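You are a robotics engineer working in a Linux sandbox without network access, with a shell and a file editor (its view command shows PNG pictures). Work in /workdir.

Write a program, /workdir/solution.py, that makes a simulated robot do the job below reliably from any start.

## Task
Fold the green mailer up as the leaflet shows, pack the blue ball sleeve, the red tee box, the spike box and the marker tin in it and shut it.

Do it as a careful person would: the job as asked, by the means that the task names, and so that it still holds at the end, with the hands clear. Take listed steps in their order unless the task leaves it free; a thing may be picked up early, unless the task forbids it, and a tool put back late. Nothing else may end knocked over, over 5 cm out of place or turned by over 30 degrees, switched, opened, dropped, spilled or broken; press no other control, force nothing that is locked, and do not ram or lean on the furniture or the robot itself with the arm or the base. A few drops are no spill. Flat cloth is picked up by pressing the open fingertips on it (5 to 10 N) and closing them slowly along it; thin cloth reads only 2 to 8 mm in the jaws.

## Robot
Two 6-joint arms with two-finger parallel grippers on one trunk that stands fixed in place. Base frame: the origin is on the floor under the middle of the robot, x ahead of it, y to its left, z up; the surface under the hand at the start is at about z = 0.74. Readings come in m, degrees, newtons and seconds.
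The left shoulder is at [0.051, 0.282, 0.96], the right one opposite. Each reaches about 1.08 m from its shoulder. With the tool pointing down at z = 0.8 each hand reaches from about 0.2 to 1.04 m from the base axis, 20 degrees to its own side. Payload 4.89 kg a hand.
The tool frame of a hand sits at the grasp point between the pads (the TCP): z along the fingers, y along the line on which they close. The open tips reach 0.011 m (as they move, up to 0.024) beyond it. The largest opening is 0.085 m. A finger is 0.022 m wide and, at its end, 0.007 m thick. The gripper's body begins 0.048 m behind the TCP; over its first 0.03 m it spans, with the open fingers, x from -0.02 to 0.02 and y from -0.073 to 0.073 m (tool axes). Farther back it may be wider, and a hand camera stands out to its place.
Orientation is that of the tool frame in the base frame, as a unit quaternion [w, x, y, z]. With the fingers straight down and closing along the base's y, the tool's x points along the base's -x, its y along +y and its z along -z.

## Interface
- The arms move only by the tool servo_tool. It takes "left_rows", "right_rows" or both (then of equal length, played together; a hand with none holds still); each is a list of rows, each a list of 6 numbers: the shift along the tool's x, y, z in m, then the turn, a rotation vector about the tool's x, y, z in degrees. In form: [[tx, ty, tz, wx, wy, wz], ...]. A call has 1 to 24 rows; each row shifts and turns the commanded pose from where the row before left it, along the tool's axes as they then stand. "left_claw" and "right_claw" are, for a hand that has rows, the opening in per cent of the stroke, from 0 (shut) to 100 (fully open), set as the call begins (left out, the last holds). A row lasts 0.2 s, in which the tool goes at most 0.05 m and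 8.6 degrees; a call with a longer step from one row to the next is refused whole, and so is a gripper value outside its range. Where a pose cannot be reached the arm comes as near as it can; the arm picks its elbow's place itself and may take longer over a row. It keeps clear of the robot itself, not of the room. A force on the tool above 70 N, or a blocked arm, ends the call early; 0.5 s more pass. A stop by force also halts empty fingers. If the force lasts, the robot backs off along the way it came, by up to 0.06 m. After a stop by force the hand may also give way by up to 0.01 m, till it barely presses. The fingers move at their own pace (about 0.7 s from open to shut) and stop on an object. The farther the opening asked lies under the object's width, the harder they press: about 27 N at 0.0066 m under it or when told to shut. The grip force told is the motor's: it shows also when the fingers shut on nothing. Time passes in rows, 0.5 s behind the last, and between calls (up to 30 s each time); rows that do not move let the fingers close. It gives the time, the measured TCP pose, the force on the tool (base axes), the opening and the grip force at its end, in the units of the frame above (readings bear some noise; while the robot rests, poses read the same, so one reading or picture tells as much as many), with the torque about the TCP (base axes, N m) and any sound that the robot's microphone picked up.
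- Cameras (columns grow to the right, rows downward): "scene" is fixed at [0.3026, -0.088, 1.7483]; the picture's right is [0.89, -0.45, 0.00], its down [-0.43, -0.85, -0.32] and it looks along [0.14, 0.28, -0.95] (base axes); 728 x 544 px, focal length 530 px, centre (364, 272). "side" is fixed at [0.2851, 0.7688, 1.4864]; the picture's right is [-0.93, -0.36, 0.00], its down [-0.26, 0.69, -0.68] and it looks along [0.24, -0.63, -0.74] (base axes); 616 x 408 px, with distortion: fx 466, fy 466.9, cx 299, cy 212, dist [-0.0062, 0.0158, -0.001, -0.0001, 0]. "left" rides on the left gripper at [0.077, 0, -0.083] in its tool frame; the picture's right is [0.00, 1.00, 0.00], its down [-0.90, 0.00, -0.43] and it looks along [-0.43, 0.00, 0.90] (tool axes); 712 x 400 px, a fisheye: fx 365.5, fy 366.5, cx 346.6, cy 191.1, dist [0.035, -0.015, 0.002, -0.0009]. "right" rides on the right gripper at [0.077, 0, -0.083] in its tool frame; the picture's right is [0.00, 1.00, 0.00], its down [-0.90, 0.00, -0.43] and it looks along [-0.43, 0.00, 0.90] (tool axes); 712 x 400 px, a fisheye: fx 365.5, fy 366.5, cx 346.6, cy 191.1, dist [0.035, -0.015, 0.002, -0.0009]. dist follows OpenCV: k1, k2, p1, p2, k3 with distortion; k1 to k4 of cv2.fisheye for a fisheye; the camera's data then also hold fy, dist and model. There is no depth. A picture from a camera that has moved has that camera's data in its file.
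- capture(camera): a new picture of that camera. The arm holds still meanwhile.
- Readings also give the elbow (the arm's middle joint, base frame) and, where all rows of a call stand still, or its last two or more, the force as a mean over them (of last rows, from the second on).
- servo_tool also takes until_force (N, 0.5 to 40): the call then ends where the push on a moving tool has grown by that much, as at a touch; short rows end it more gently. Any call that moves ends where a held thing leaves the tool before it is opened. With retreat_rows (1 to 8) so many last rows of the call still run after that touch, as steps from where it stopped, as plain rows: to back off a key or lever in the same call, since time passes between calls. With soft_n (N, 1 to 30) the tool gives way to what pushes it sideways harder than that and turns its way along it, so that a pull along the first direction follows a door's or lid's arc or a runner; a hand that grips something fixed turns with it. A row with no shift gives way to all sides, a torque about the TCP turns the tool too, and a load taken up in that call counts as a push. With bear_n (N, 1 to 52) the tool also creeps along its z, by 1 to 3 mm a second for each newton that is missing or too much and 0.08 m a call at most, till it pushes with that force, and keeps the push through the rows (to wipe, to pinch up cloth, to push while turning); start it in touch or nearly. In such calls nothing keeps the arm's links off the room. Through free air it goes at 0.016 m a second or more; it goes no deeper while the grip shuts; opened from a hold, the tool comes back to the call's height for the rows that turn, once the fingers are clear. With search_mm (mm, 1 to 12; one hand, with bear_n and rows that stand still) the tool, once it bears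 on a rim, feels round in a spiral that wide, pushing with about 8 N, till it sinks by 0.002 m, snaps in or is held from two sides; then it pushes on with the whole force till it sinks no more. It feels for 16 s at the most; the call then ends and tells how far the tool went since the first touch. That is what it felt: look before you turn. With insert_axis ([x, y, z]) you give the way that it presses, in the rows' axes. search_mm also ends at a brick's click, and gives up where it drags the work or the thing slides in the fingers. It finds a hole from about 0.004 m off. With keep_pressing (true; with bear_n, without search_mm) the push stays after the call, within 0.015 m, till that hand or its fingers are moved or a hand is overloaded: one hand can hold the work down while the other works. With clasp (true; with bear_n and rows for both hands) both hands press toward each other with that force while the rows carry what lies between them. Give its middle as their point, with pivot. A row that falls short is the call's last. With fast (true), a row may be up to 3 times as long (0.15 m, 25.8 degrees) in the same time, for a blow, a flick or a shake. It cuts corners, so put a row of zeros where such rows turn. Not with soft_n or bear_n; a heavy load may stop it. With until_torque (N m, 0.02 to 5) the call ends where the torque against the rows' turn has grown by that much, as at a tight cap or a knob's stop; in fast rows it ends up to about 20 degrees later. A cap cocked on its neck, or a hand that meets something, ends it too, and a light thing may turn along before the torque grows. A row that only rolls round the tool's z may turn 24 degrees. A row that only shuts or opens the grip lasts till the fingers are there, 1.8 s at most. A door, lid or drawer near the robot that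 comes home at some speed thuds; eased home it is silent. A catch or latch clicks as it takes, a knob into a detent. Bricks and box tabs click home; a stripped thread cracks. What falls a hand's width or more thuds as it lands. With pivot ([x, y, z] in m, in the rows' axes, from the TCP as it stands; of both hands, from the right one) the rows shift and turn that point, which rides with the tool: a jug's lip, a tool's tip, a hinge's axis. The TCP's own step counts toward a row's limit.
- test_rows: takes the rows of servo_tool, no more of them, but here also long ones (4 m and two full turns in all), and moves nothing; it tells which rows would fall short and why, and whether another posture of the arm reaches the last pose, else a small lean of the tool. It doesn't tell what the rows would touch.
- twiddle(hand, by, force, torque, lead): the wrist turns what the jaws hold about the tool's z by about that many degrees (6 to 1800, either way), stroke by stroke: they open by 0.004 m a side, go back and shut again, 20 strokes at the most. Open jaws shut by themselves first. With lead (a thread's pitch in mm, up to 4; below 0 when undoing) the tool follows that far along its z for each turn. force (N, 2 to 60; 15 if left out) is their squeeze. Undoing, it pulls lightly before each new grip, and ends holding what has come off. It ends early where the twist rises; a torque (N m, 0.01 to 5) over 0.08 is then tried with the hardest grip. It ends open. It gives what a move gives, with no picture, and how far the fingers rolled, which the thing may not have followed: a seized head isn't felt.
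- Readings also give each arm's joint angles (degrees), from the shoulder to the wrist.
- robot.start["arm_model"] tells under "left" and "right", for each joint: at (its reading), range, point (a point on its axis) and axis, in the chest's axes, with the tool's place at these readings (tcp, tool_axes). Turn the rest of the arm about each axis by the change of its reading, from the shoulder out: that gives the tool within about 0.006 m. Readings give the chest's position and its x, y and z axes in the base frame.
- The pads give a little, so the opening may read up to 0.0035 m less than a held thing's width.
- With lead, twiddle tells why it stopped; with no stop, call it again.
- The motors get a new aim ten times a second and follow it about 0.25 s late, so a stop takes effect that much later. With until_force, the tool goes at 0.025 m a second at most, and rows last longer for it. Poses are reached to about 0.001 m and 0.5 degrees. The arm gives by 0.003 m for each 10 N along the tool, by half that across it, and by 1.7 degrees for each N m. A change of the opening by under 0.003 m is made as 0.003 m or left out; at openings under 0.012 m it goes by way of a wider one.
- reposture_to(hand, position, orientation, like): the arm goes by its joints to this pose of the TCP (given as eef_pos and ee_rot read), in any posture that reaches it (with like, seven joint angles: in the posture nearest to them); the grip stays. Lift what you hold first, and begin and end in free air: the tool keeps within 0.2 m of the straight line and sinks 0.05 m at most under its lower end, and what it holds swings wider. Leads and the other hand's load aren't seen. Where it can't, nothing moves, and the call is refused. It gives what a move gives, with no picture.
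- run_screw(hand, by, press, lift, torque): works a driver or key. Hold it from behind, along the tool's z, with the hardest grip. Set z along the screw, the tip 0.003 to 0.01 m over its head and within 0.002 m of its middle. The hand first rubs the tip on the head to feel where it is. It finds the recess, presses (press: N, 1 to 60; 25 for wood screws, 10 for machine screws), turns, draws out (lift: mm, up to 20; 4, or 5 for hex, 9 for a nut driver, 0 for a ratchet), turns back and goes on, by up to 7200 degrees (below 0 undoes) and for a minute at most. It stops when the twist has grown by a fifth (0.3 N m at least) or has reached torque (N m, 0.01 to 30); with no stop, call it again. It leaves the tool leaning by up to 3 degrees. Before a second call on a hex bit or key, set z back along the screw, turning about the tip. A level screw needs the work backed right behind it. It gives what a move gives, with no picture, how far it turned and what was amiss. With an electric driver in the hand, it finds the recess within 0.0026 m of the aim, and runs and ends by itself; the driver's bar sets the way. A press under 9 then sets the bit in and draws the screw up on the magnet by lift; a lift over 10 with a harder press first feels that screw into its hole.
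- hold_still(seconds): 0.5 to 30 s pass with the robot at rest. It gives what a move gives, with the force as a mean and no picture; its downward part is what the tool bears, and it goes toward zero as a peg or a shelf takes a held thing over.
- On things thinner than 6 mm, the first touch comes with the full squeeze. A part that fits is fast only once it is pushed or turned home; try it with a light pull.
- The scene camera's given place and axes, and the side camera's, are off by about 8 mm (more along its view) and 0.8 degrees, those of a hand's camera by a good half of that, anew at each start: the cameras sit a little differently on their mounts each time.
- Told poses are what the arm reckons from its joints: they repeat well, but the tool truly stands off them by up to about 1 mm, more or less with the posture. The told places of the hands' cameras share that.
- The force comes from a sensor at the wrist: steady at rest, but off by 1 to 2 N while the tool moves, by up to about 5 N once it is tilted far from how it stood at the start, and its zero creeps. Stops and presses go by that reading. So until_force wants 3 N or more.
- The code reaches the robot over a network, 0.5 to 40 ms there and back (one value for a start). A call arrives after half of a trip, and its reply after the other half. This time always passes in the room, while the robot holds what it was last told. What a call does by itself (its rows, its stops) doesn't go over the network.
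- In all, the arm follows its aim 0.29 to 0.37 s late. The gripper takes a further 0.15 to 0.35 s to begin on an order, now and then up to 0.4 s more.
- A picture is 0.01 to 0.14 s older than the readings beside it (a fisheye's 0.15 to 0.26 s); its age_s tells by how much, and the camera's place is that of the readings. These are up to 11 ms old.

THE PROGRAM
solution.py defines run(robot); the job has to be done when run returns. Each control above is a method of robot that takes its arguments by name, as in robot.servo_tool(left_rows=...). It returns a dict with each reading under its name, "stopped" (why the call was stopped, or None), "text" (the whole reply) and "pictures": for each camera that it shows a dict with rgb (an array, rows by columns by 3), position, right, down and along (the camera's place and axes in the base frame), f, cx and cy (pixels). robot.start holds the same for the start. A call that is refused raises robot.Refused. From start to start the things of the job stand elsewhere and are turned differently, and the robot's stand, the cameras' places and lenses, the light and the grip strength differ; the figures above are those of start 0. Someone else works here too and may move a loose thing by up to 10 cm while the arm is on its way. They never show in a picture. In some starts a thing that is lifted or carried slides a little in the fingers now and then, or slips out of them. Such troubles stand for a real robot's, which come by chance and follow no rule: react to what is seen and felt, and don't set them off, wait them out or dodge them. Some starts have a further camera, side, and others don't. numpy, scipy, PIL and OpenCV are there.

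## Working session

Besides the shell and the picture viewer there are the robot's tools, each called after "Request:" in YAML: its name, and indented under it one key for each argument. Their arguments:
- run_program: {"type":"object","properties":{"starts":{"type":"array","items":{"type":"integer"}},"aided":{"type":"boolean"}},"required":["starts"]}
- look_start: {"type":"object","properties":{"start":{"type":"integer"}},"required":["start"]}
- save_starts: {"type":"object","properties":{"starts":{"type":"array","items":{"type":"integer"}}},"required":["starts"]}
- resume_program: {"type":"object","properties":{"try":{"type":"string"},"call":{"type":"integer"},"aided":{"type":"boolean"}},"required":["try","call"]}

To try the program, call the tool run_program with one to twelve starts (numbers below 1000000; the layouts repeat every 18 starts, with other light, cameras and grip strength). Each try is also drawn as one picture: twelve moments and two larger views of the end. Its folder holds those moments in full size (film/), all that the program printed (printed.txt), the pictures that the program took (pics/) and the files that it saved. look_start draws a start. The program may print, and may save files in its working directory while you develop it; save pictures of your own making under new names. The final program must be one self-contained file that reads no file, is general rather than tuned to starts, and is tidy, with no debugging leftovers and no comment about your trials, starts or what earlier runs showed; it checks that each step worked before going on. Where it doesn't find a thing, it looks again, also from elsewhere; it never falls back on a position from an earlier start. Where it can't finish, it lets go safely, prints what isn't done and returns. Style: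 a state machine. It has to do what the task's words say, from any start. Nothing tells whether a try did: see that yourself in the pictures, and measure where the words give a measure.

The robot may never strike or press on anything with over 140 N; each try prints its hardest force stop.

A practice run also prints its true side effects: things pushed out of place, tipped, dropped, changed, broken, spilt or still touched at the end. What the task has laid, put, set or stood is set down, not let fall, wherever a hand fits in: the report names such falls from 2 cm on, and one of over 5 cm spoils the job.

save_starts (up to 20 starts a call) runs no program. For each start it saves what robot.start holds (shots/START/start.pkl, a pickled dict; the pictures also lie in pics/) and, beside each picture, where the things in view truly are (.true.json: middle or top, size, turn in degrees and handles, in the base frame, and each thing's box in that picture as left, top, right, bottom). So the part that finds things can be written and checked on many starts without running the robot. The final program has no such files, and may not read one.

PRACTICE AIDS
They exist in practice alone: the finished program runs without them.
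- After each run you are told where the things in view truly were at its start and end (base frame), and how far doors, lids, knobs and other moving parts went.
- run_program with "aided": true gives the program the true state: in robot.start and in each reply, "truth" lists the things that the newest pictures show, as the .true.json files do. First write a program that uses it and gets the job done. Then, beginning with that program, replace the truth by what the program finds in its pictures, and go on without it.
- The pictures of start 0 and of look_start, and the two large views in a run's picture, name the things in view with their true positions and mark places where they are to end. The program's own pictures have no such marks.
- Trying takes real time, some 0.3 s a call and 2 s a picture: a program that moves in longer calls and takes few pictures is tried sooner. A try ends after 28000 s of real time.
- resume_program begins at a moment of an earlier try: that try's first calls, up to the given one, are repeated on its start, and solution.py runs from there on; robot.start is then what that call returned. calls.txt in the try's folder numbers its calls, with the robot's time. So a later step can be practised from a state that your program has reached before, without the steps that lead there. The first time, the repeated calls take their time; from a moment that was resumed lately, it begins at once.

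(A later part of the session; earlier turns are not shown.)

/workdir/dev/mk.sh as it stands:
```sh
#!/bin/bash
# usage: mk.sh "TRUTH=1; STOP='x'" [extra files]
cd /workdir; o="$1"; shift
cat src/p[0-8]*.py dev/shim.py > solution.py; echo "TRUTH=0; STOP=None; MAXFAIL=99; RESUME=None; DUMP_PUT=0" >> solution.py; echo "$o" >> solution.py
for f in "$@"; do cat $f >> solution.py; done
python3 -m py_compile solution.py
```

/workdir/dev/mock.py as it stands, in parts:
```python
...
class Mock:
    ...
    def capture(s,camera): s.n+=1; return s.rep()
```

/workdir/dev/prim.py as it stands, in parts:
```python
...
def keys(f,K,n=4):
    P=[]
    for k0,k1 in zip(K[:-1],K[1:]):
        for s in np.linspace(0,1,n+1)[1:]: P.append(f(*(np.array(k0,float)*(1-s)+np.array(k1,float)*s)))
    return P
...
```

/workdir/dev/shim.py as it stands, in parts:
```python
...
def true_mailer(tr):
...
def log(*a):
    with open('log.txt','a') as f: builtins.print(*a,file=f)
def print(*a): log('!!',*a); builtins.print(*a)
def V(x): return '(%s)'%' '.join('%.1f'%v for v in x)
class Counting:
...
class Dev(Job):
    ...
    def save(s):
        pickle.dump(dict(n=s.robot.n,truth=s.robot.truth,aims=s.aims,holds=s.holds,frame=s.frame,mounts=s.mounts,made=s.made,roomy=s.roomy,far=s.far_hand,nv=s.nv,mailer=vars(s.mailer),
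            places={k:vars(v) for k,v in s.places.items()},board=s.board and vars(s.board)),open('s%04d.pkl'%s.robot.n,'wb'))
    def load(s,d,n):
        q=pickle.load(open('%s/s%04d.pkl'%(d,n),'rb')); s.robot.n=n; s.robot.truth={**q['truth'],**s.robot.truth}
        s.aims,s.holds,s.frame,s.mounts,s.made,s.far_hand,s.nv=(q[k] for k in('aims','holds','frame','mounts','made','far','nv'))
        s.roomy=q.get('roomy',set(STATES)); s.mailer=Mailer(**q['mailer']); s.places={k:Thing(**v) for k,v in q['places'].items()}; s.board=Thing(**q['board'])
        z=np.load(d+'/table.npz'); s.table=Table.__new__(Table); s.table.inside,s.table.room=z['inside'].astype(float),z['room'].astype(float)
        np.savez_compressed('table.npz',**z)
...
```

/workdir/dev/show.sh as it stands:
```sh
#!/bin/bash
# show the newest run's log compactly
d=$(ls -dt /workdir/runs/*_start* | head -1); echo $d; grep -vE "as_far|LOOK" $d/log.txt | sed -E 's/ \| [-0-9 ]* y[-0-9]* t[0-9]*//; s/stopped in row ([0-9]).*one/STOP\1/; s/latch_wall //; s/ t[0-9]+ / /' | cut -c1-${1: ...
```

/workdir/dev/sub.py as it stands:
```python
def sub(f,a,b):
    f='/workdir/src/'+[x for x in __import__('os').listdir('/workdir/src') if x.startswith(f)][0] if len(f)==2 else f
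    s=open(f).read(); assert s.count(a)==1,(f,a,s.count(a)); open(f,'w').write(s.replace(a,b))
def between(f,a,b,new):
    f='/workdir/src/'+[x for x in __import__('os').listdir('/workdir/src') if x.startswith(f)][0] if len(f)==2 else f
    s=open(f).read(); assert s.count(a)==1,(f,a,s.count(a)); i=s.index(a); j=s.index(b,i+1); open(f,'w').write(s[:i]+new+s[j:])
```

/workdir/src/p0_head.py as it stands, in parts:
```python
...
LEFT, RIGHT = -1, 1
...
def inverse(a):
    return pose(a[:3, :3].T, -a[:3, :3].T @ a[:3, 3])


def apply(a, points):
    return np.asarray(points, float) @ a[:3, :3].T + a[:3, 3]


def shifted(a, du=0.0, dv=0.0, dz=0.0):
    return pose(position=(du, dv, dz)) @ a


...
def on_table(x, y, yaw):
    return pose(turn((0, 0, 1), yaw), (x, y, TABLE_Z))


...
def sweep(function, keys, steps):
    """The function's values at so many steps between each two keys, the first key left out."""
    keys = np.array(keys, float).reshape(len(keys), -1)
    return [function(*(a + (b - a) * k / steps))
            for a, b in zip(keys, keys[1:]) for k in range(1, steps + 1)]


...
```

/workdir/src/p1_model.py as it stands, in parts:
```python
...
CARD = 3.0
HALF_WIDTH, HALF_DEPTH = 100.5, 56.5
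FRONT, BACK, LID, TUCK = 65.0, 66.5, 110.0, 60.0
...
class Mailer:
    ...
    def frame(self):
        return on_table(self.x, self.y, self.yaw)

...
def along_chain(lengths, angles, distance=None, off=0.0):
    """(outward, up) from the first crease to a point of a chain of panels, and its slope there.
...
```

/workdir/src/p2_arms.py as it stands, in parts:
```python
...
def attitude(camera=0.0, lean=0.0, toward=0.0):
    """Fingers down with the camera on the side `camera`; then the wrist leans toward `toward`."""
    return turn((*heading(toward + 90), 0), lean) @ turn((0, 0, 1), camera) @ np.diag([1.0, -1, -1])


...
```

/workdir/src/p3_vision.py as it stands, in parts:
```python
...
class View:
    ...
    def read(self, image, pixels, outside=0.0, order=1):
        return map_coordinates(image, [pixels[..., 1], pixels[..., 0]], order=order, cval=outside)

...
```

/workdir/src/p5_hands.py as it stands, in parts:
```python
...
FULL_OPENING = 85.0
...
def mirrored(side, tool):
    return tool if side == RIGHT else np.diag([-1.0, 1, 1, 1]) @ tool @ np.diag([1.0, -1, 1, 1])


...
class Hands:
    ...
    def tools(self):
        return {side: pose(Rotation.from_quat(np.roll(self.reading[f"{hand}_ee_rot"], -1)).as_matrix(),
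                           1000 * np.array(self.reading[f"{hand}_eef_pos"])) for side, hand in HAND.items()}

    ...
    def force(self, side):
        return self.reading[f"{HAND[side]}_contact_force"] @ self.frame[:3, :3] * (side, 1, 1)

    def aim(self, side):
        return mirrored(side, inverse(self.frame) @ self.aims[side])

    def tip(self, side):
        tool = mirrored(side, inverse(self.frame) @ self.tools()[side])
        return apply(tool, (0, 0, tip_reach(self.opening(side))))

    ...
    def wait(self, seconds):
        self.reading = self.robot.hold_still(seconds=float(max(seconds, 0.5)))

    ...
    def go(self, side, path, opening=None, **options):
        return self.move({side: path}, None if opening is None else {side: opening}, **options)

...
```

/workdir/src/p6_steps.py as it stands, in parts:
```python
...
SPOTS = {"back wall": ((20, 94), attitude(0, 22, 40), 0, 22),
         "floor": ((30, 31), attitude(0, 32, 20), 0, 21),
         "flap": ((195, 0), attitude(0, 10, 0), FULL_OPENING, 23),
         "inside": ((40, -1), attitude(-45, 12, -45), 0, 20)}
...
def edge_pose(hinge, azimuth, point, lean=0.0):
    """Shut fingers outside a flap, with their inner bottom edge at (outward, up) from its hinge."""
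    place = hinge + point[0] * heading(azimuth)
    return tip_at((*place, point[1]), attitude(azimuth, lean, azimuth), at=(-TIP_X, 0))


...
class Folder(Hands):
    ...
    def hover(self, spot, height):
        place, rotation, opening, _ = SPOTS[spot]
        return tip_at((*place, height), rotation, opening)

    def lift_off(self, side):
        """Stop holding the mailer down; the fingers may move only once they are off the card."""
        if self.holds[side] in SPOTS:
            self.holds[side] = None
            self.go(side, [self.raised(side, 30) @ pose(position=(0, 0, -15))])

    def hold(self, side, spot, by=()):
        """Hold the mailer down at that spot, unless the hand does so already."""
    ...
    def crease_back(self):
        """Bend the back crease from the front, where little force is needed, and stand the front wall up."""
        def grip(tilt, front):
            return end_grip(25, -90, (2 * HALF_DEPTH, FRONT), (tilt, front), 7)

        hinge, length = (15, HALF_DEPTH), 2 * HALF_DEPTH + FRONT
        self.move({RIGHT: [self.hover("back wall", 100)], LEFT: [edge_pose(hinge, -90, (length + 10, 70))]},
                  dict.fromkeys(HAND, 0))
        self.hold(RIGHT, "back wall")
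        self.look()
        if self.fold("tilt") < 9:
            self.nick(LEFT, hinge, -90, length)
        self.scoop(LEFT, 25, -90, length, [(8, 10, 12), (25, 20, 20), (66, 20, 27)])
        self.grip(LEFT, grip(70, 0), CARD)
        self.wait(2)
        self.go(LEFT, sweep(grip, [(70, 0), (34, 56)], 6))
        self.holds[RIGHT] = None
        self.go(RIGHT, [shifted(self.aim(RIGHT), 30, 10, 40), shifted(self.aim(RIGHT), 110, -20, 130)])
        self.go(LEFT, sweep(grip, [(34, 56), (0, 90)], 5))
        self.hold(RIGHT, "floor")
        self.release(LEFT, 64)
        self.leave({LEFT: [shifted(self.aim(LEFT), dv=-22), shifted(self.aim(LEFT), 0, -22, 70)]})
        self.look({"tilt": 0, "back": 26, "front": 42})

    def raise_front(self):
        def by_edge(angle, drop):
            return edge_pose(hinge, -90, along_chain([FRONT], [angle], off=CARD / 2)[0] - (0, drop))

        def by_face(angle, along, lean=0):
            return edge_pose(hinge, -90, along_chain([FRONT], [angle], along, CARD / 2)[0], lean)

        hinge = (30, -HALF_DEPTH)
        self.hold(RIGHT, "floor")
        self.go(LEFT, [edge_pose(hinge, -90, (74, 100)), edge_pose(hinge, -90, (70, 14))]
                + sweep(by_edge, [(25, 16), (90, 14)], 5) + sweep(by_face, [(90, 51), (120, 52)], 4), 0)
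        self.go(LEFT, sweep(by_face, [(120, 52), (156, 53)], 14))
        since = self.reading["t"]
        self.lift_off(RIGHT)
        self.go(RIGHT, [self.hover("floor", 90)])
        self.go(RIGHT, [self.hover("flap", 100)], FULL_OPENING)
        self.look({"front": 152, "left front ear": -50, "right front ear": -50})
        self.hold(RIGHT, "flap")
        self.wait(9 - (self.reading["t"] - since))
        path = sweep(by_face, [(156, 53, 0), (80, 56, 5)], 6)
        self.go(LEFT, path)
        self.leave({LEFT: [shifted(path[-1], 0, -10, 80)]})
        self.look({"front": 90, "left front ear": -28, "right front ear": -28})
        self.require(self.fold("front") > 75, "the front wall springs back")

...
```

```bash
cd /workdir; dev/show.sh | cut -c1-230; ls runs/071*/pics | tail
```

```text
/workdir/runs/071_start198
    start RF (2.3 0.5 20.7) RT [-0.17 -0.16  0.06] Rtip (32.7 31.3 8.6)
#1 run L(29.9 -37.9 45.1) F(-1.0 -4.2 -0.1) w0.0 ba=29 fr=124 (r20)
    126 RF (1.9 0.9 20.2) RT [-0.14 -0.16  0.05] Rtip (32.6 31.4 8.6)
#2 run L(30.1 -33.4 41.9) F(0.3 -2.1 1.4) w0.0 fr=130 (r20)
    132 RF (1.8 0.7 20.3) RT [-0.13 -0.16  0.05] Rtip (32.6 31.4 8.6)
#3 run L(30.1 -30.7 39.8) F(-1.2 -1.8 1.8) w0.0 fr=133 (r20)
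    136 RF (1.8 1.2 20.1) RT [-0.16 -0.13  0.07] Rtip (32.5 31.5 8.6)
#4 run L(30.1 -28.8 37.8) F(-1.0 -5.2 3.0) w0.0 fr=136 Lfrea=-3 Rfrea=-3 (r21)
    140 RF (1.6 1.3 20.4) RT [-0.18 -0.16  0.09] Rtip (32.5 31.5 8.6)
#5 run L(29.9 -26.4 35.4) F(-1.5 -6.1 5.2) w0.0 fr=140 Lfrea=-10 Rfrea=-10 (r20)
    144 RF (1.4 1.4 20.0) RT [-0.15 -0.15  0.07] Rtip (32.5 31.5 8.6)
#6 run L(29.9 -24.6 33.6) F(-1.2 -7.7 7.1) w0.0 fr=143 Lfrea=-16 Rfrea=-16 (r20)
    148 RF (1.1 1.7 19.4) RT [-0.12 -0.14  0.04] Rtip (32.5 31.6 8.6)
#7 run L(30.2 -22.6 31.0) F(-1.8 -9.1 10.2) w0.0 fr=146 Lfrea=-24 Rfrea=-24 (r20)
    152 RF (1.3 1.7 19.9) RT [-0.11 -0.11  0.03] Rtip (32.4 31.7 8.6)
#8 run L(30.1 -21.1 29.1) F(-2.0 -9.0 12.6) w0.0 fr=149 Lfrea=-33 Rfrea=-33 (r20)
    156 RF (1.0 2.1 19.6) RT [-0.12 -0.12  0.05] Rtip (32.4 31.7 8.6)
#9 run R(32.4 31.8 8.7) F(-1.9 1.4 13.7) w0.0 Lfrea=-41 Rfrea=-41 (l12)
    up RF (-1.9 1.4 13.7) RT [-0.15 -0.06  0.07] Rtip (32.4 31.8 8.7)
#10 run R(33.2 31.8 9.3) F(-4.4 1.6 5.7) w0.0 fr=151 (l10)
    up RF (-4.4 1.6 5.7) RT [-0.12 -0.05  0.07] Rtip (33.2 31.8 9.3)
#11 run R(35.5 31.5 9.7) F(-0.8 1.3 0.6) w0.0 (l11)
    up RF (-0.8 1.3 0.6) RT [-0.13 -0.07  0.07] Rtip (35.5 31.5 9.7)
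#12 run R(35.6 31.1 13.4) F(-0.9 1.0 0.5) w0.0 (l7)
    up RF (-0.9 1.0 0.5) RT [-0.12 -0.15  0.04] Rtip (35.6 31.1 13.4)
#13 run R(36.5 32.3 17.7) F(-0.8 1.0 0.5) w0.0 (l7)
    up RF (-0.8 1.0 0.5) RT [-0.14 -0.12  0.05] Rtip (36.5 32.3 17.7)
#14 run R(37.5 31.8 20.9) F(-0.6 0.6 0.0) w0.0 (l7)
    up RF (-0.6 0.6 0.0) RT [-0.07 -0.07  0.  ] Rtip (37.5 31.8 20.9)
#15 run R(38.5 33.0 25.1) F(-1.0 1.1 0.4) w0.0 (l7)
    up RF (-1.0 1.1 0.4) RT [-0.12 -0.12  0.06] Rtip (38.5 33.0 25.1)
#16 run R(38.5 32.5 28.8) F(-1.0 0.6 0.1) w0.0 (l7)
    up RF (-1.0 0.6 0.1) RT [-0.08 -0.09  0.03] Rtip (38.5 32.5 28.8)
#17 run R(39.6 33.6 32.1) F(-1.0 0.3 0.2) w0.0 (l7)
    up RF (-1.0 0.3 0.2) RT [-0.05 -0.11  0.  ] Rtip (39.6 33.6 32.1)
#18 run R(40.7 33.6 36.3) F(-1.3 1.3 0.1) w0.0 (l7)
    up RF (-1.3 1.3 0.1) RT [-0.17 -0.14  0.08] Rtip (40.7 33.6 36.3)
102_scene.json
102_scene.png
103_left.json
103_left.png
104_right.json
104_right.png
105_side.json
105_side.png
```

```bash
cd /workdir; grep -c "===== raise the front wall" runs/0[456]*/log.txt | awk -F: '$2>0{split($1,a,"/"); n=substr(a[2],1,3); c[n]++} END{for(k in c) printf "%s:%d ",k,c[k]; print ""}'; grep -l "raise the front wall: stopped" runs/*/log.txt; diff dev/src_065/p5_hands.py dev/src_069/p5_hands.py; for f in runs/065*/log.txt; do grep -A3 "===== raise the front wall" $f | grep "raise_front\|lift_off" | cut -c1-150; done | head -24
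```

```text
069:12 061:10 063:9 054:2 065:9 057:2 049:1 
runs/061_start116/log.txt
runs/061_start118/log.txt
runs/063_start118/log.txt
runs/063_start120/log.txt
runs/063_start122/log.txt
runs/063_start124/log.txt
runs/069_start116/log.txt
runs/069_start118/log.txt
runs/069_start130/log.txt
runs/069_start146/log.txt
runs/069_start147/log.txt
3a4
> FINGER_ROWS = 5  # so many rows pass at a path's first pose while the fingers open or close
77a79,80
>         if any(abs(opening - self.opening(side)) > 20 and len(paths[side]) > 1 for side, opening in openings.items()):
>             paths = {side: path[:1] * FINGER_ROWS + path[1:] for side, path in paths.items()}
#75 t106 raise_front L(30.5 -30.6 39.2) F(0.9 -4.8 1.8) w0.0 fr=135 Rou=0 | 1 1 1 y-0 t0 (r21)
#76 t107 raise_front L(31.2 -21.4 30.4) F(-1.4 -11.1 17.1) w0.0 fr=147 Lfrea=-25 Rfrea=-25 | 0 3 1 y-1 t0 (r20)
#77 t108 lift_off R(39.5 32.0 32.6) F(-0.7 -0.4 1.4) w0.0 fr=149 Lfrea=-31 Rfrea=-31 | 1 4 1 y-2 t0 (l12)
#75 t100 raise_front L(30.7 -30.1 39.2) F(-0.7 -4.7 2.6) w0.0 fr=135 | -1 1 1 y-1 t0 (r23)
#76 t101 raise_front L(30.5 -20.5 31.0) F(-1.4 -10.3 16.9) w0.0 fr=146 Lfrea=-23 Rfrea=-23 | -2 4 1 y-2 t0 (r21)
#77 t102 lift_off R(38.1 31.0 31.6) F(-0.5 -0.8 2.1) w0.0 Lfrea=-27 Rfrea=-27 | -2 9 1 y-3 t0 (l10)
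#75 t96 raise_front L(30.1 -30.3 38.6) F(1.9 -4.6 2.5) w0.0 fr=135 Rou=0 | 1 2 1 y-1 t0 (r23)
#76 t97 raise_front L(30.0 -20.0 30.5) F(0.7 -9.3 17.0) w0.0 fr=146 Lfrea=-23 Rfrea=-23 | -0 5 1 y-1 t0 (r22)
#77 t98 lift_off R(38.6 33.0 34.7) F(-0.2 1.0 0.9) w0.0 fr=149 Lfrea=-28 Rfrea=-28 | -0 5 1 y-1 t0 (l13)
#76 t101 raise_front L(30.8 -29.8 38.8) F(0.1 -5.0 2.2) w0.0 fr=136 Rou=0 | 0 1 1 y-0 t0 (r22)
#77 t102 raise_front L(31.0 -20.9 30.2) F(2.4 -13.6 17.4) w0.0 fr=147 Lfrea=-26 Rfrea=-26 | -1 3 1 y-1 t0 (r22)
#78 t103 lift_off R(39.5 33.0 32.4) F(-0.0 0.4 0.4) w0.0 fr=150 Lfrea=-33 Rfrea=-33 | -1 4 1 y-1 t0 (l12)
#75 t101 raise_front L(30.4 -30.6 38.9) F(0.5 -5.2 2.1) w0.0 fr=135 Rou=0 | -1 1 1 y-0 t0 (r20)
#76 t102 raise_front L(30.8 -21.5 30.2) F(1.9 -12.6 16.7) w0.0 fr=147 Lfrea=-25 Rfrea=-25 | -1 2 1 y-1 t0 (r19)
#77 t103 lift_off R(38.8 33.7 33.5) F(0.1 -0.8 -0.6) w0.0 fr=149 Lfrea=-30 Rfrea=-30 | -1 4 1 y-1 t0 (l12)
#75 t100 raise_front L(30.9 -30.8 38.7) F(0.4 -5.3 3.0) w0.0 fr=136 Lfrea=-2 Rfrea=-2 Rou=0 | -1 -1 1 y-0 t0 (r20)
#76 t101 raise_front L(30.8 -20.2 30.4) F(-0.9 -11.3 18.0) w0.0 fr=147 Lfrea=-26 Rfrea=-26 | -1 2 1 y-1 t0 (r19)
#77 t102 lift_off R(39.7 31.4 32.3) F(0.1 0.1 -1.1) w0.0 fr=150 Lfrea=-33 Rfrea=-33 | -1 4 1 y-2 t0 (l13)
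#77 t106 raise_front L(30.9 -30.0 39.0) F(2.0 -4.6 1.5) w0.0 fr=135 Rou=0 | -2 2 1 y-0 t0 (r21)
#78 t107 raise_front L(30.8 -20.2 30.5) F(1.0 -11.9 16.1) w0.0 fr=147 Lfrea=-24 Rfrea=-24 | -2 4 1 y-1 t0 (r19)
#79 t108 lift_off R(39.0 33.3 33.6) F(-1.0 -0.4 0.3) w0.0 fr=149 Lfrea=-30 Rfrea=-30 | -2 5 1 y-1 t0 (l11)
#133 t163 raise_front L(30.6 -30.0 38.9) F(0.5 -5.1 1.8) w0.0 fr=135 Rou=0 | -0 2 1 y-1 t0 (r23)
#134 t164 raise_front L(30.6 -21.3 30.4) F(-0.5 -12.3 17.1) w0.0 fr=147 Lfrea=-24 Rfrea=-24 | -0 2 1 y-1 t0 (r22)
#135 t165 lift_off R(40.4 32.6 32.9) F(1.6 -0.7 -0.6) w0.0 Lfrea=-30 Rfrea=-30 | -0 7 1 y-2 t0 (l11)
```

```bash
cd /workdir; for f in runs/061_start116 runs/061_start118 runs/063_start118 runs/063_start120 runs/063_start122 runs/063_start124; do echo $f; grep -B2 "raise the front wall: stopped" $f/log.txt | grep "^#" | cut -c1-175; done; grep -B1 -A3 "===== raise the front wall" runs/069_start118/log.txt | cut -c1-170;  python3 - <<'E'
import json
for n in ('102_scene','103_left','104_right','105_side'):
    print(n, list(json.load(open('/workdir/runs/071_start198/pics/%s.json'%n)).keys()))
from PIL import Image
P='/workdir/runs/071_start198/pics/'
a=[Image.open(P+n+'.png') for n in ('102_scene','103_left','104_right','105_side')]
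W=Image.new('RGB',(1440,950))
W.paste(a[0],(0,0));W.paste(a[3],(728,0));W.paste(a[1],(0,548));W.paste(a[2],(728,548)); W.save('/tmp/a.png')
E
```

```text
runs/061_start116
#127 t178 raise_front L(30.3 -30.5 37.8) F(0.6 -5.3 1.8) w0.0 fr=136 Rou=0 | 1 1 1 y-1 t0 (r17)
#128 t179 raise_front L(30.4 -27.0 34.7) F(0.0 0.5 -0.3) w0.0 fr=140 Lfrea=-10 Rfrea=-10 | 0 7 1 y-3 t0 (r6) stopped in row 2 (right hand): the force on the tool passed its li
runs/061_start118
#64 t94 raise_front L(29.5 -30.2 38.9) F(-1.0 -4.2 2.0) w0.0 fr=135 | -2 2 1 y-2 t0 (r18)
#65 t95 raise_front L(30.4 -26.2 38.0) F(-1.0 -1.1 4.5) w0.0 | -2 7 1 y-4 t0 (r6) stopped in row 2 (right hand): the force on the tool passed its limit at 70 N (the readings a
runs/063_start118
#76 t100 raise_front L(30.1 -30.7 38.7) F(-1.1 -3.7 1.9) w0.0 fr=134 | -1 1 1 y-2 t0 (r21)
#77 t101 raise_front L(30.4 -22.6 35.1) F(-0.2 -0.7 3.2) w0.0 fr=131 | -3 16 1 y-4 t0 (r7) stopped in row 2 (right hand): the force on the tool passed its limit at 70 N (the r
#98 t130 raise_front L(30.3 -23.1 30.3) F(0.2 -8.8 15.5) w0.0 fr=147 Lfrea=-25 Rfrea=-25 | -2 2 1 y-1 t0 (r21)
#99 t131 raise_front R(31.1 34.3 11.4) F(-1.7 2.2 4.1) w44.8 fr=143 Lfrea=-21 Rfrea=-21 | -3 8 1 y-2 t0 (l4) stopped in row 2 (right hand): the force on the tool passed its li
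runs/063_start120
#75 t96 raise_front L(30.5 -21.3 30.1) F(2.8 -12.8 18.6) w0.0 fr=147 Lfrea=-25 Rfrea=-25 | -0 4 1 y-1 t0 (r21)
#76 t97 raise_front R(32.2 33.9 10.1) F(0.5 2.5 6.2) w36.7 fr=142 Lfrea=-18 Rfrea=-18 | 1 10 1 y-3 t0 (l6) stopped in row 2 (right hand): the force on the tool passed its limi
#94 t119 press R(30.3 29.9 7.8) F(2.0 -3.7 21.4) w0.0 | 0 1 1 y0 t0
#95 t125 raise_front L(30.9 -26.8 34.1) F(-0.6 -0.4 2.6) w0.0 fr=139 Lfrea=-13 Rfrea=-13 | -0 6 1 y-1 t0 (r4) stopped in row 24 (right hand): the force on the tool passed its 
#115 t153 raise_front L(30.2 -23.7 28.3) F(1.6 -11.2 17.0) w0.0 fr=149 Lfrea=-31 Rfrea=-31 | -0 2 1 y0 t0 (r21)
#116 t154 raise_front R(29.0 32.1 8.2) F(2.0 -1.6 6.3) w3.5 | -1 5 1 y-1 t0 (l8) stopped in row 2 (right hand): the force on the tool passed its limit at 70 N (the readings ar
runs/063_start122
#77 t99 raise_front L(31.6 -20.2 30.7) F(-1.5 -12.6 18.9) w0.0 fr=147 Lfrea=-26 Rfrea=-26 | 0 2 1 y-2 t0 (r21)
#78 t99 raise_front R(30.9 30.6 9.8) F(2.3 2.5 2.1) w0.0 fr=144 | -1 6 1 y-2 t0 (l6) stopped in row 2 (right hand): the force on the tool passed its limit at 70 N (the reading
runs/063_start124
#74 t95 raise_front L(30.3 -21.9 30.5) F(-0.1 -10.6 16.7) w0.0 fr=147 Lfrea=-25 Rfrea=-25 | 0 2 1 y-1 t0 (r19)
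#75 t96 raise_front R(32.0 29.6 9.8) F(-0.7 1.8 2.3) w4.8 fr=145 | -0 5 1 y-1 t0 (l7) stopped in row 2 (right hand): the force on the tool passed its limit at 70 N (the readin
#96 t125 raise_front L(30.4 -23.4 29.7) F(-0.1 -12.0 14.5) w0.0 fr=149 Lfrea=-31 Rfrea=-31 | 1 -1 1 y-1 t0 (r19)
#97 t126 raise_front R(31.1 34.0 9.4) F(-0.1 3.8 4.5) w22.8 fr=146 Lfrea=-29 Rfrea=-29 | 0 3 1 y-1 t0 (l7) stopped in row 2 (right hand): the force on the tool passed its limi
#118 t155 raise_front L(30.1 -21.9 29.3) F(-2.5 -11.9 14.4) w0.0 fr=150 Lfrea=-36 Rfrea=-36 | 1 -1 1 y-1 t0 (r21)
#119 t156 raise_front R(30.9 32.3 10.5) F(0.5 1.0 2.2) w44.9 fr=147 | 0 2 1 y-1 t0 (l6) stopped in row 2 (right hand): the force on the tool passed its limit at 70 N (the read
   LOOK v7 err (0.4 1.5 -0.1) seen 0.93
===== raise the front wall #75 t94
#76 t100 raise_front L(30.7 -60.8 52.5) F(1.6 -3.2 0.2) w0.0 fr=98 | -1 0 1 y-1 t0 (r22)
#77 t102 raise_front L(30.4 -22.1 35.6) F(-0.9 -0.8 5.1) w0.0 fr=136 Lfrea=-4 Rfrea=-4 | -2 11 1 y-3 t0 (r7) stopped in row 6 (right hand): the force on the tool passed i
!! raise the front wall: stopped in row 6 (right hand): the force on the tool passed its limit at 70 N (the readings are from after the stop); the commanded pose is now t
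--
   LOOK v8 err (0.6 0.6 0.1) seen 0.94
===== raise the front wall #91 t117
#92 t121 hold R(29.2 30.5 100.1) F(-0.3 -1.9 2.8) w0.0 | -0 -1 2 y0 t0
#93 t122 press R(29.5 30.9 13.1) F(-0.3 -1.8 2.1) w0.0 | -0 -1 2 y0 t0
#94 t124 press R(29.8 31.0 7.8) F(1.9 -3.4 12.9) w0.0 | -0 -1 1 y0 t0
--
   LOOK v9 err (0.8 -6.6 0.1) seen 0.92 ba=0/28 fr=150/74
===== raise the front wall #112 t150
#113 t154 leave L(199.6 -49.3 177.8) F(0.6 1.2 0.6) w85.3 R(208.1 -13.7 179.4) F(-0.3 -0.5 1.7) w85.3 | -1 7 30 y0 t29
#114 t156 leave L(205.4 -15.4 180.4) F(0.2 1.8 0.6) w85.3 R(203.0 -15.5 178.9) F(-0.1 -1.1 1.4) w85.3 | -1 7 30 y0 t29
#115 t160 slide L(24.1 -57.1 37.3) F(-0.2 0.6 0.1) w37.9 fr=67 | 12 88 30 y-3 t29
--
!! while recovering: the mailer has been moved
===== raise the front wall #127 t172
#128 t177 hold R(29.5 30.4 98.7) F(-0.4 -1.9 1.8) w0.0 | -0 7 30 y0 t29
#129 t178 press R(29.4 30.9 12.3) F(-0.2 -1.2 2.4) w0.0 ba=27 | -0 -1 3 y0 t2
#130 t180 press R(29.4 30.7 8.0) F(1.3 -3.4 13.6) w0.0 | -0 -1 1 y0 t0
--
   LOOK v11 err (0.5 -6.8 0.0) seen 0.94 ba=0/28
===== raise the front wall #148 t204
#149 t208 hold R(29.4 30.6 98.7) F(-0.4 -1.5 2.1) w0.0 | -0 7 29 y-0 t29
#150 t209 press R(29.2 30.4 12.4) F(-0.3 -1.4 2.4) w0.0 | -0 -1 3 y-0 t1
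#151 t211 press R(29.3 30.6 7.9) F(1.9 -3.5 13.0) w0.0 | -0 -1 1 y-0 t0
102_scene ['position', 'right', 'down', 'along', 'f', 'cx', 'cy', 'age_s']
103_left ['position', 'right', 'down', 'along', 'f', 'cx', 'cy', 'fy', 'dist', 'model', 'age_s']
104_right ['position', 'right', 'down', 'along', 'f', 'cx', 'cy', 'fy', 'dist', 'model', 'age_s']
105_side ['position', 'right', 'down', 'along', 'f', 'cx', 'cy', 'fy', 'dist', 'model', 'age_s']
```

View /tmp/a.png

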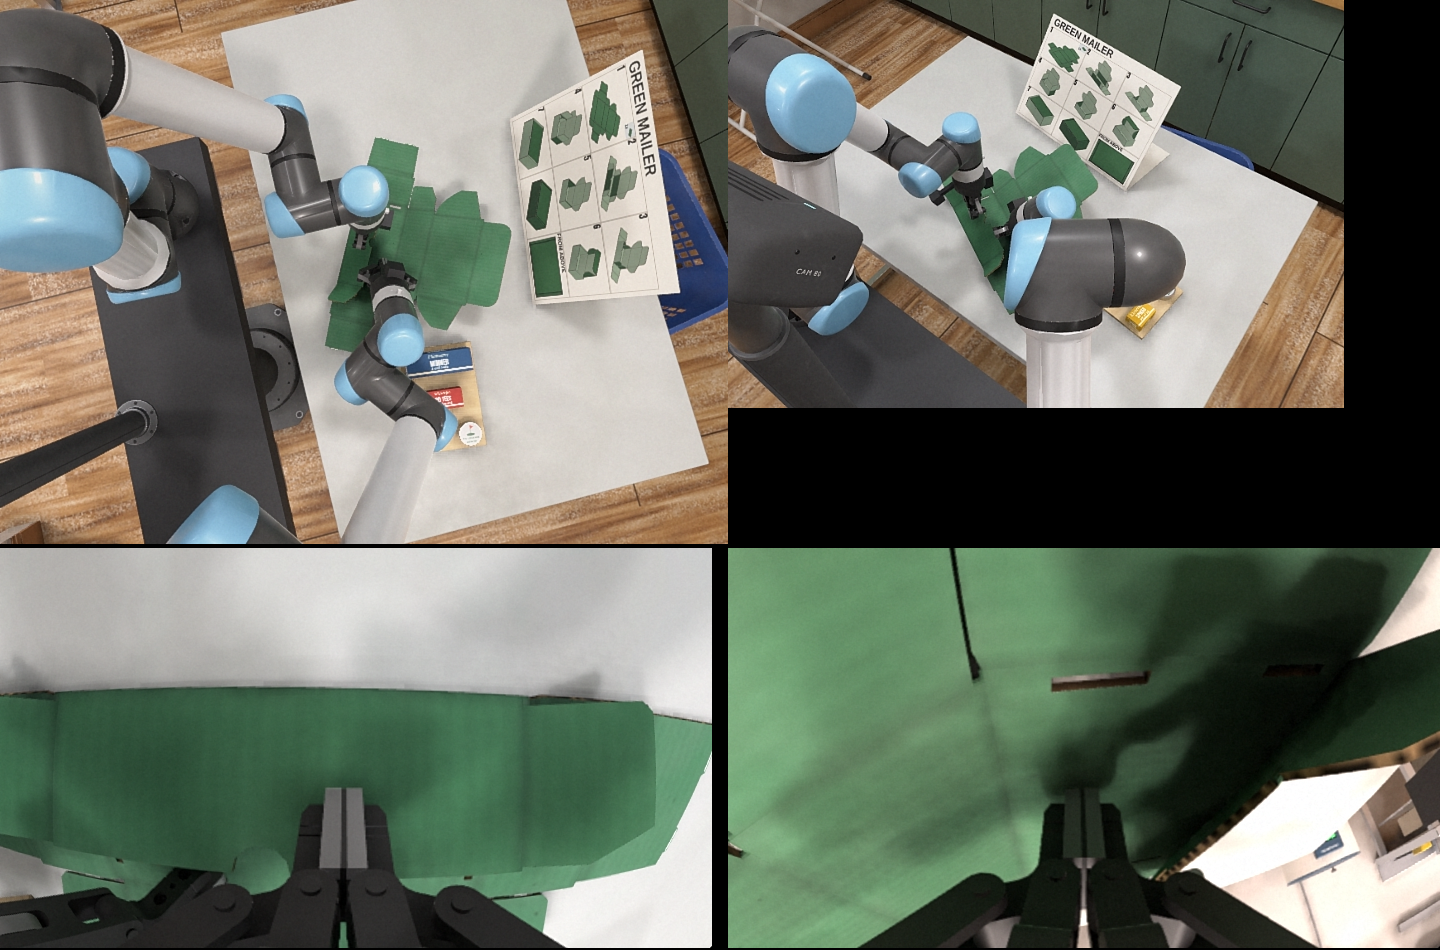

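```bash
cd /workdir; grep -oh "passed its limit at [0-9]* N" runs/*/log.txt | sort | uniq -c; cat > dev/x1.py <<'E'

def run(robot):
    job=Dev(Counting(robot))
    hinge=(30,-HALF_DEPTH)
    def by_face(angle, along, lean=0):
        return edge_pose(hinge, -90, along_chain([FRONT], [angle], along, CARD / 2)[0], lean)
    f=job.tools()[LEFT]@inverse(mirrored(LEFT,by_face(120,52)))
    job.frame=on_table(f[0,3],f[1,3],np.degrees(np.arctan2(f[1,0],f[0,0])))
    job.holds[RIGHT]='floor'
    job.aims[RIGHT]=job.frame@shifted(job.aim(RIGHT),dz=-6)
    def show(tag):
        r=job.reading
        log('   ',tag,'RF',V(job.force(RIGHT)),'RT',np.round(np.array(r['right_ft_torque'])@job.frame[:3,:3],2),'Rtip',V(job.tip(RIGHT)),r['right_joint angles'] if 'right_joint angles' in r else list(r))
    show('start')
    try:
        job.go(LEFT, sweep(by_face, [(120, 52), (156, 53)], 14)); show('swept')
        job.lift_off(RIGHT); show('lifted')
    except Failed as e: log('!!',e); show('stop'); log(job.reading['text'])
E
dev/mk.sh "" dev/x1.py
```

```text
     86 passed its limit at 70 N
      2 passed its limit at 78 N
      2 passed its limit at 80 N
```

Request:
resume_program:
  try: "070_start198"
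  call: 76
  aided: true

```text
start 198: the program ran to its end; ended at 107 s after 2 calls; force stops 1, the hardest at 70 N; side effects: prize box is still touched; prize box front is still touched; picture: runs/072_start198/film.png
truly, at the start (base frame, m): green mailer middle [0.405, 0.245, 0.741], turned -118.0 degrees; blue ball sleeve middle [0.54, -0.038, 0.772], turned -6.0 degrees; green mailer inside top [0.408, 0.243, 0.743], turned -118.0 degrees; red tee box middle [0.531, -0.115, 0.76], turned -6.0 degrees; spike box middle [0.478, -0.187, 0.762], turned -6.0 degrees; marker tin middle [0.568, -0.197, 0.759], turned -6.0 degrees; prize goods board middle [0.531, -0.115, 0.744], turned -6.0 degrees; green mailer left lid wing middle [0.616, 0.263, 0.741], turned to 0.0 degrees (shut 90.0, open 0.0); green mailer lid middle [0.563, 0.162, 0.741], turned to -0.0 degrees (shut 90.0, open 0.0); green mailer left back ear middle [0.54, 0.312, 0.741], turned to 0.0 degrees (shut 90.0, open 0.0); green mailer tuck flap middle [0.638, 0.122, 0.741], turned to -0.0 degrees (shut 90.0, open 0.0); green mailer back wall middle [0.484, 0.203, 0.741], turned to -0.0 degrees (shut 90.0, open 0.0); green mailer left outer wall middle [0.467, 0.364, 0.741], turned to -0.0 degrees (shut 90.0, open 0.0); green mailer right lid wing middle [0.509, 0.06, 0.741], turned to 0.0 degrees (shut 90.0, open 0.0); mailer leaflet middle [0.903, 0.221, 0.873], turned -99.0 degrees; green mailer left wall top middle [0.484, 0.396, 0.741], turned to 0.0 degrees (shut 90.0, open 0.0)
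truly, at the end (base frame, m): green mailer middle [0.473, 0.241, 0.741], turned -118.0 degrees; blue ball sleeve middle [0.54, -0.038, 0.772], turned -6.0 degrees; green mailer inside top [0.476, 0.239, 0.743], turned -118.0 degrees; red tee box middle [0.531, -0.115, 0.76], turned -6.0 degrees; spike box middle [0.478, -0.187, 0.762], turned -6.0 degrees; marker tin middle [0.568, -0.197, 0.759], turned -6.0 degrees; green mailer front wall middle [0.448, 0.254, 0.76], turned to 146.3 degrees (shut 90.0, open 0.0); green mailer back wall middle [0.549, 0.2, 0.758], turned to 29.1 degrees (shut 90.0, open 0.0); green mailer right back ear middle [0.489, 0.093, 0.757], turned to 0.1 degrees (shut 90.0, open 0.0); green mailer left front ear middle [0.497, 0.363, 0.769], turned to -28.7 degrees (shut 90.0, open 0.0); green mailer right outer wall middle [0.409, 0.122, 0.742], turned to 0.6 degrees (shut 90.0, open 0.0); green mailer right front ear middle [0.384, 0.153, 0.769], turned to -28.7 degrees (shut 90.0, open 0.0); green mailer left outer wall middle [0.537, 0.359, 0.742], turned to 0.2 degrees (shut 90.0, open 0.0); green mailer right wall top middle [0.392, 0.09, 0.742], turned to -0.0 degrees (shut 90.0, open 0.0); green mailer lid middle [0.617, 0.163, 0.801], turned to -0.2 degrees (shut 90.0, open 0.0); green mailer left back ear middle [0.605, 0.309, 0.757], turned to 0.4 degrees (shut 90.0, open 0.0)
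truly, parts that move: green mailer left lid wing turns from 90 (shut) to 0 (open) degrees: 0 at the start, 0 to 0 on the way, 0 at the end; green mailer lid turns from 90 (shut) to 0 (open) degrees: -0 at the start, -0.2 to -0 on the way, -0.2 at the end; green mailer left back ear turns from 90 (shut) to 0 (open) degrees: 0 at the start, 0 to 0.4 on the way, 0.4 at the end; green mailer tuck flap turns from 90 (shut) to 0 (open) degrees: -0 at the start, -0 to -0 on the way, -0 at the end; green mailer back wall turns from 90 (shut) to 0 (open) degrees: -0 at the start, -0 to 29.4 on the way, 29.1 at the end; green mailer left outer wall turns from 90 (shut) to 0 (open) degrees: -0 at the start, -0 to 0.5 on the way, 0.2 at the end; green mailer right lid wing turns from 90 (shut) to 0 (open) degrees: 0 at the start, 0 to 0.2 on the way, 0.2 at the end; green mailer left wall top turns from 90 (shut) to 0 (open) degrees: 0 at the start, 0 to 0 on the way, 0 at the end
```

```bash
cd /workdir; dev/show.sh | cut -c1-400
```

```text
/workdir/runs/072_start198
    start RF (2.3 0.5 20.7) RT [-0.17 -0.16  0.06] Rtip (32.7 31.3 8.6) [37.3, 45.4, 0.0, 100.9, 170.2, 67.2, -21.5]
#1 run L(30.1 -20.8 29.1) F(1.2 -10.3 13.0) w0.0 ba=29 fr=148 Lfrea=-31 Rfrea=-31 (r20)
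    swept RF (1.1 2.9 19.7) RT [-0.11 -0.13  0.06] Rtip (32.4 32.2 8.6) [37.3, 45.5, 0.0, 100.8, 170.3, 67.3, -21.5]
#2 lift_off R(32.3 32.6 9.5) F(-0.2 1.3 2.1) w0.0 fr=146 Lfrea=-29 Rfrea=-29 (l6) STOP1
!! STOP1
    stop RF (-0.2 1.3 2.1) RT [-0.12 -0.17  0.05] Rtip (32.3 32.6 9.5) [37.2, 45.3, 0.0, 100.9, 170.2, 67.2, -21.6]
t: 107.5
left_eef_pos: [0.4637, 0.2783, 0.7946]
left_ee_rot: [0.004, 0.229, 0.973, -0.001]
left_contact_force: [-2.0, 1.3, 5.1]
left_ft_torque: [0.04, 0.03, 0.0]
left_gripper_width: 0.0
left_finger_force: 16.8
left_joint angles: [0.9, 14.0, 0.0, 135.1, 149.5, 89.7, -25.6]
left_elbow: [0.163, 0.4109, 1.3719]
right_eef_pos: [0.4813, 0.1862, 0.7697]
right_ee_rot: [0.176, -0.507, 0.815, 0.22]
right_contact_force: [1.2, -0.4, 2.1]
right_ft_torque: [-0.1, 0.18, 0.05]
right_gripper_width: 0.0
right_finger_force: 21.5
right_joint angles: [37.2, 45.3, 0.0, 100.9, 170.2, 67.2, -21.6]
right_elbow: [0.2969, -0.2319, 1.259]
right joints allow a turn about the tool's z of: [190.0, -150.0]
chest position: [0.0001, 0.0, 0.9599]
chest axes: [[1.0, 0.0, 0.0001], [0.0, 1.0, 0.0001], [-0.0001, -0.0001, 1.0]]
stops so far: 1, the hardest at 70 N
STOP1
```

```bash
cd /workdir; cat > dev/x1.py <<'E'

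def run(robot):
    job=Dev(Counting(robot))
    hinge=(30,-HALF_DEPTH)
    def by_face(angle, along, lean=0):
        return edge_pose(hinge, -90, along_chain([FRONT], [angle], along, CARD / 2)[0], lean)
    f=job.tools()[LEFT]@inverse(mirrored(LEFT,by_face(120,52)))
    job.frame=on_table(f[0,3],f[1,3],np.degrees(np.arctan2(f[1,0],f[0,0])))
    job.holds[RIGHT]='floor'
    job.aims[RIGHT]=job.frame@shifted(job.aim(RIGHT),dz=-6)
    def show(tag):
        robot.capture(camera='scene'); job.robot.capture(camera='scene')
        t=true_mailer(job.robot.truth); log('   ',tag,V(apply(inverse(job.frame),(t.x,t.y,740))),'%.1f'%t.yaw,'front %.1f'%t.folds['front'])
    show('start')
    try:
        job.go(LEFT, [by_face(126,51)],rest=1); show('126')
        job.lift_off(RIGHT); show('lifted')
        job.go(RIGHT, [job.hover("floor", 90)])
        job.go(RIGHT, [job.hover("flap", 100)], FULL_OPENING); show('away')
        job.go(LEFT, sweep(by_face, [(126, 51), (142, 50)], 3)); show('swept')
        job.go(LEFT, sweep(by_face, [(142, 50), (158, 50)], 3)); show('swept')
        job.wait(2); show('waited')
    except Failed as e: log('!!',e); show('stop')
E
dev/mk.sh "" dev/x1.py
```

```text
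(no output)
```

Request:
resume_program:
  try: "070_start198"
  call: 76
  aided: true

```text
start 198: the program ran to its end; ended at 114 s after 21 calls; force stops 0; side effects: none; picture: runs/073_start198/film.png
truly, at the start (base frame, m): green mailer middle [0.405, 0.245, 0.741], turned -118.0 degrees; blue ball sleeve middle [0.54, -0.038, 0.772], turned -6.0 degrees; green mailer inside top [0.408, 0.243, 0.743], turned -118.0 degrees; red tee box middle [0.531, -0.115, 0.76], turned -6.0 degrees; spike box middle [0.478, -0.187, 0.762], turned -6.0 degrees; marker tin middle [0.568, -0.197, 0.759], turned -6.0 degrees; prize goods board middle [0.531, -0.115, 0.744], turned -6.0 degrees; green mailer left lid wing middle [0.616, 0.263, 0.741], turned to 0.0 degrees (shut 90.0, open 0.0); green mailer lid middle [0.563, 0.162, 0.741], turned to -0.0 degrees (shut 90.0, open 0.0); green mailer left back ear middle [0.54, 0.312, 0.741], turned to 0.0 degrees (shut 90.0, open 0.0); green mailer tuck flap middle [0.638, 0.122, 0.741], turned to -0.0 degrees (shut 90.0, open 0.0); green mailer back wall middle [0.484, 0.203, 0.741], turned to -0.0 degrees (shut 90.0, open 0.0); green mailer left outer wall middle [0.467, 0.364, 0.741], turned to -0.0 degrees (shut 90.0, open 0.0); green mailer right lid wing middle [0.509, 0.06, 0.741], turned to 0.0 degrees (shut 90.0, open 0.0); mailer leaflet middle [0.903, 0.221, 0.873], turned -99.0 degrees; green mailer left wall top middle [0.484, 0.396, 0.741], turned to 0.0 degrees (shut 90.0, open 0.0)
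truly, at the end (base frame, m): green mailer middle [0.512, 0.218, 0.766], turned -121.0 degrees; blue ball sleeve middle [0.54, -0.038, 0.772], turned -6.0 degrees; green mailer inside top [0.516, 0.215, 0.766], turned -121.0 degrees; red tee box middle [0.531, -0.115, 0.76], turned -6.0 degrees; spike box middle [0.478, -0.187, 0.762], turned -6.0 degrees; marker tin middle [0.568, -0.197, 0.759], turned -6.0 degrees; green mailer front wall middle [0.468, 0.244, 0.824], turned to 63.1 degrees (shut 90.0, open 0.0); green mailer right front ear middle [0.404, 0.139, 0.823], turned to -0.4 degrees (shut 90.0, open 0.0); green mailer right inner wall middle [0.405, 0.04, 0.766], turned to -0.0 degrees (shut 90.0, open 0.0); green mailer right wall top middle [0.424, 0.071, 0.766], turned to 0.1 degrees (shut 90.0, open 0.0); green mailer left front ear middle [0.531, 0.349, 0.823], turned to 0.0 degrees (shut 90.0, open 0.0); green mailer right outer wall middle [0.443, 0.102, 0.766], turned to 0.0 degrees (shut 90.0, open 0.0); green mailer left outer wall middle [0.581, 0.333, 0.766], turned to 0.1 degrees (shut 90.0, open 0.0); green mailer left wall top middle [0.6, 0.365, 0.766], turned to -0.0 degrees (shut 90.0, open 0.0); green mailer back wall middle [0.584, 0.174, 0.743], turned to 28.0 degrees (shut 90.0, open 0.0); green mailer right back ear middle [0.52, 0.07, 0.743], turned to 0.1 degrees (shut 90.0, open 0.0)
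truly, parts that move: green mailer left lid wing turns from 90 (shut) to 0 (open) degrees: 0 at the start, 0 to 0 on the way, 0 at the end; green mailer lid turns from 90 (shut) to 0 (open) degrees: -0 at the start, -0.2 to -0 on the way, -0.2 at the end; green mailer left back ear turns from 90 (shut) to 0 (open) degrees: 0 at the start, 0 to 0 on the way, 0 at the end; green mailer tuck flap turns from 90 (shut) to 0 (open) degrees: -0 at the start, -0 to -0 on the way, -0 at the end; green mailer back wall turns from 90 (shut) to 0 (open) degrees: -0 at the start, -0 to 29.4 on the way, 28 at the end; green mailer left outer wall turns from 90 (shut) to 0 (open) degrees: -0 at the start, -0 to 0.5 on the way, 0.1 at the end; green mailer right lid wing turns from 90 (shut) to 0 (open) degrees: 0 at the start, 0 to 0.2 on the way, 0.2 at the end; green mailer left wall top turns from 90 (shut) to 0 (open) degrees: 0 at the start, 0 to 0 on the way, -0 at the end
```

```bash
cd /workdir; dev/show.sh | cut -c1-400
```

```text
/workdir/runs/073_start198
    start (0.1 1.6 0.0) -117.1 front 118.1
#2 run L(29.6 -38.1 44.3) F(-1.5 -3.5 0.7) w0.0 ba=29 fr=124 (r20)
    126 (-0.1 1.6 0.0) -117.2 front 123.9
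#4 lift_off R(40.8 33.0 32.4) F(-1.2 0.9 0.5) w0.0 fr=64
    lifted (2.0 49.1 0.0) -120.3 front 63.8
#6 run R(29.7 29.4 86.5) F(-1.1 0.9 0.0) w0.0
#7 run R(194.9 -1.6 97.3) F(-0.0 0.8 -0.1) w85.1 fr=61
    away (2.6 50.2 0.0) -121.0 front 60.7
#9 run L(29.7 -28.4 33.0) F(0.0 -0.2 -0.4) w0.0
    swept (2.6 50.2 0.0) -121.0 front 60.7
#11 run L(30.3 -21.2 21.5) F(-0.0 0.0 0.0) w0.0 fr=63
    swept (2.5 50.3 0.0) -120.9 front 63.1
    waited (2.5 50.3 0.0) -120.9 front 63.1
```

```bash
cd /workdir; cp -r src dev/src_070; python3 - <<'E'
exec(open('dev/sub.py').read())
sub('p6','''         "floor": ((30, 31), attitude(0, 32, 20), 0, 21),
''','')
sub('p6','''        self.go(LEFT, sweep(grip, [(34, 56), (0, 90)], 5))
        self.hold(RIGHT, "floor")
''','''        self.go(LEFT, sweep(grip, [(34, 56), (0, 90)], 5))
        self.hold(RIGHT, "flap")
''')
between('p6','''        hinge = (30, -HALF_DEPTH)
''','''        path = sweep(by_face, [(156, 53, 0), (80, 56, 5)], 6)''','''        hinge = (-25, -HALF_DEPTH)
        self.hold(RIGHT, "flap")
        self.go(LEFT, [edge_pose(hinge, -90, (74, 100)), edge_pose(hinge, -90, (70, 14))]
                + sweep(by_edge, [(25, 16), (90, 14)], 5), 0)
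        self.go(LEFT, sweep(by_face, [(90, 51), (125, 52), (156, 51)], 6))
        self.wait(9)
''')
sub('p6','[(156, 53, 0), (80, 56, 5)]','[(156, 51, 0), (80, 56, 5)]')
E
grep -n '"floor"' src/*.py; dev/mk.sh "MAXFAIL=4; STOP='raise the back wall'"
```

```text
src/p1_model.py:19:        "floor": (None, None, None, rectangle(-100.5, 100.5, -56.5, 56.5)),
src/p1_model.py:20:        "front": ("floor", (0, -56.5), (0, -1), rectangle(-97.5, 97.5, -122, -56.5)),
src/p1_model.py:21:        "back": ("floor", (0, 56.5), (0, 1), rectangle(-97.5, 97.5, 56.5, 123)),
src/p1_model.py:30:                ("outer", "floor", 100.5, rectangle(100.5, 168, -57.5, 57.5)),
```

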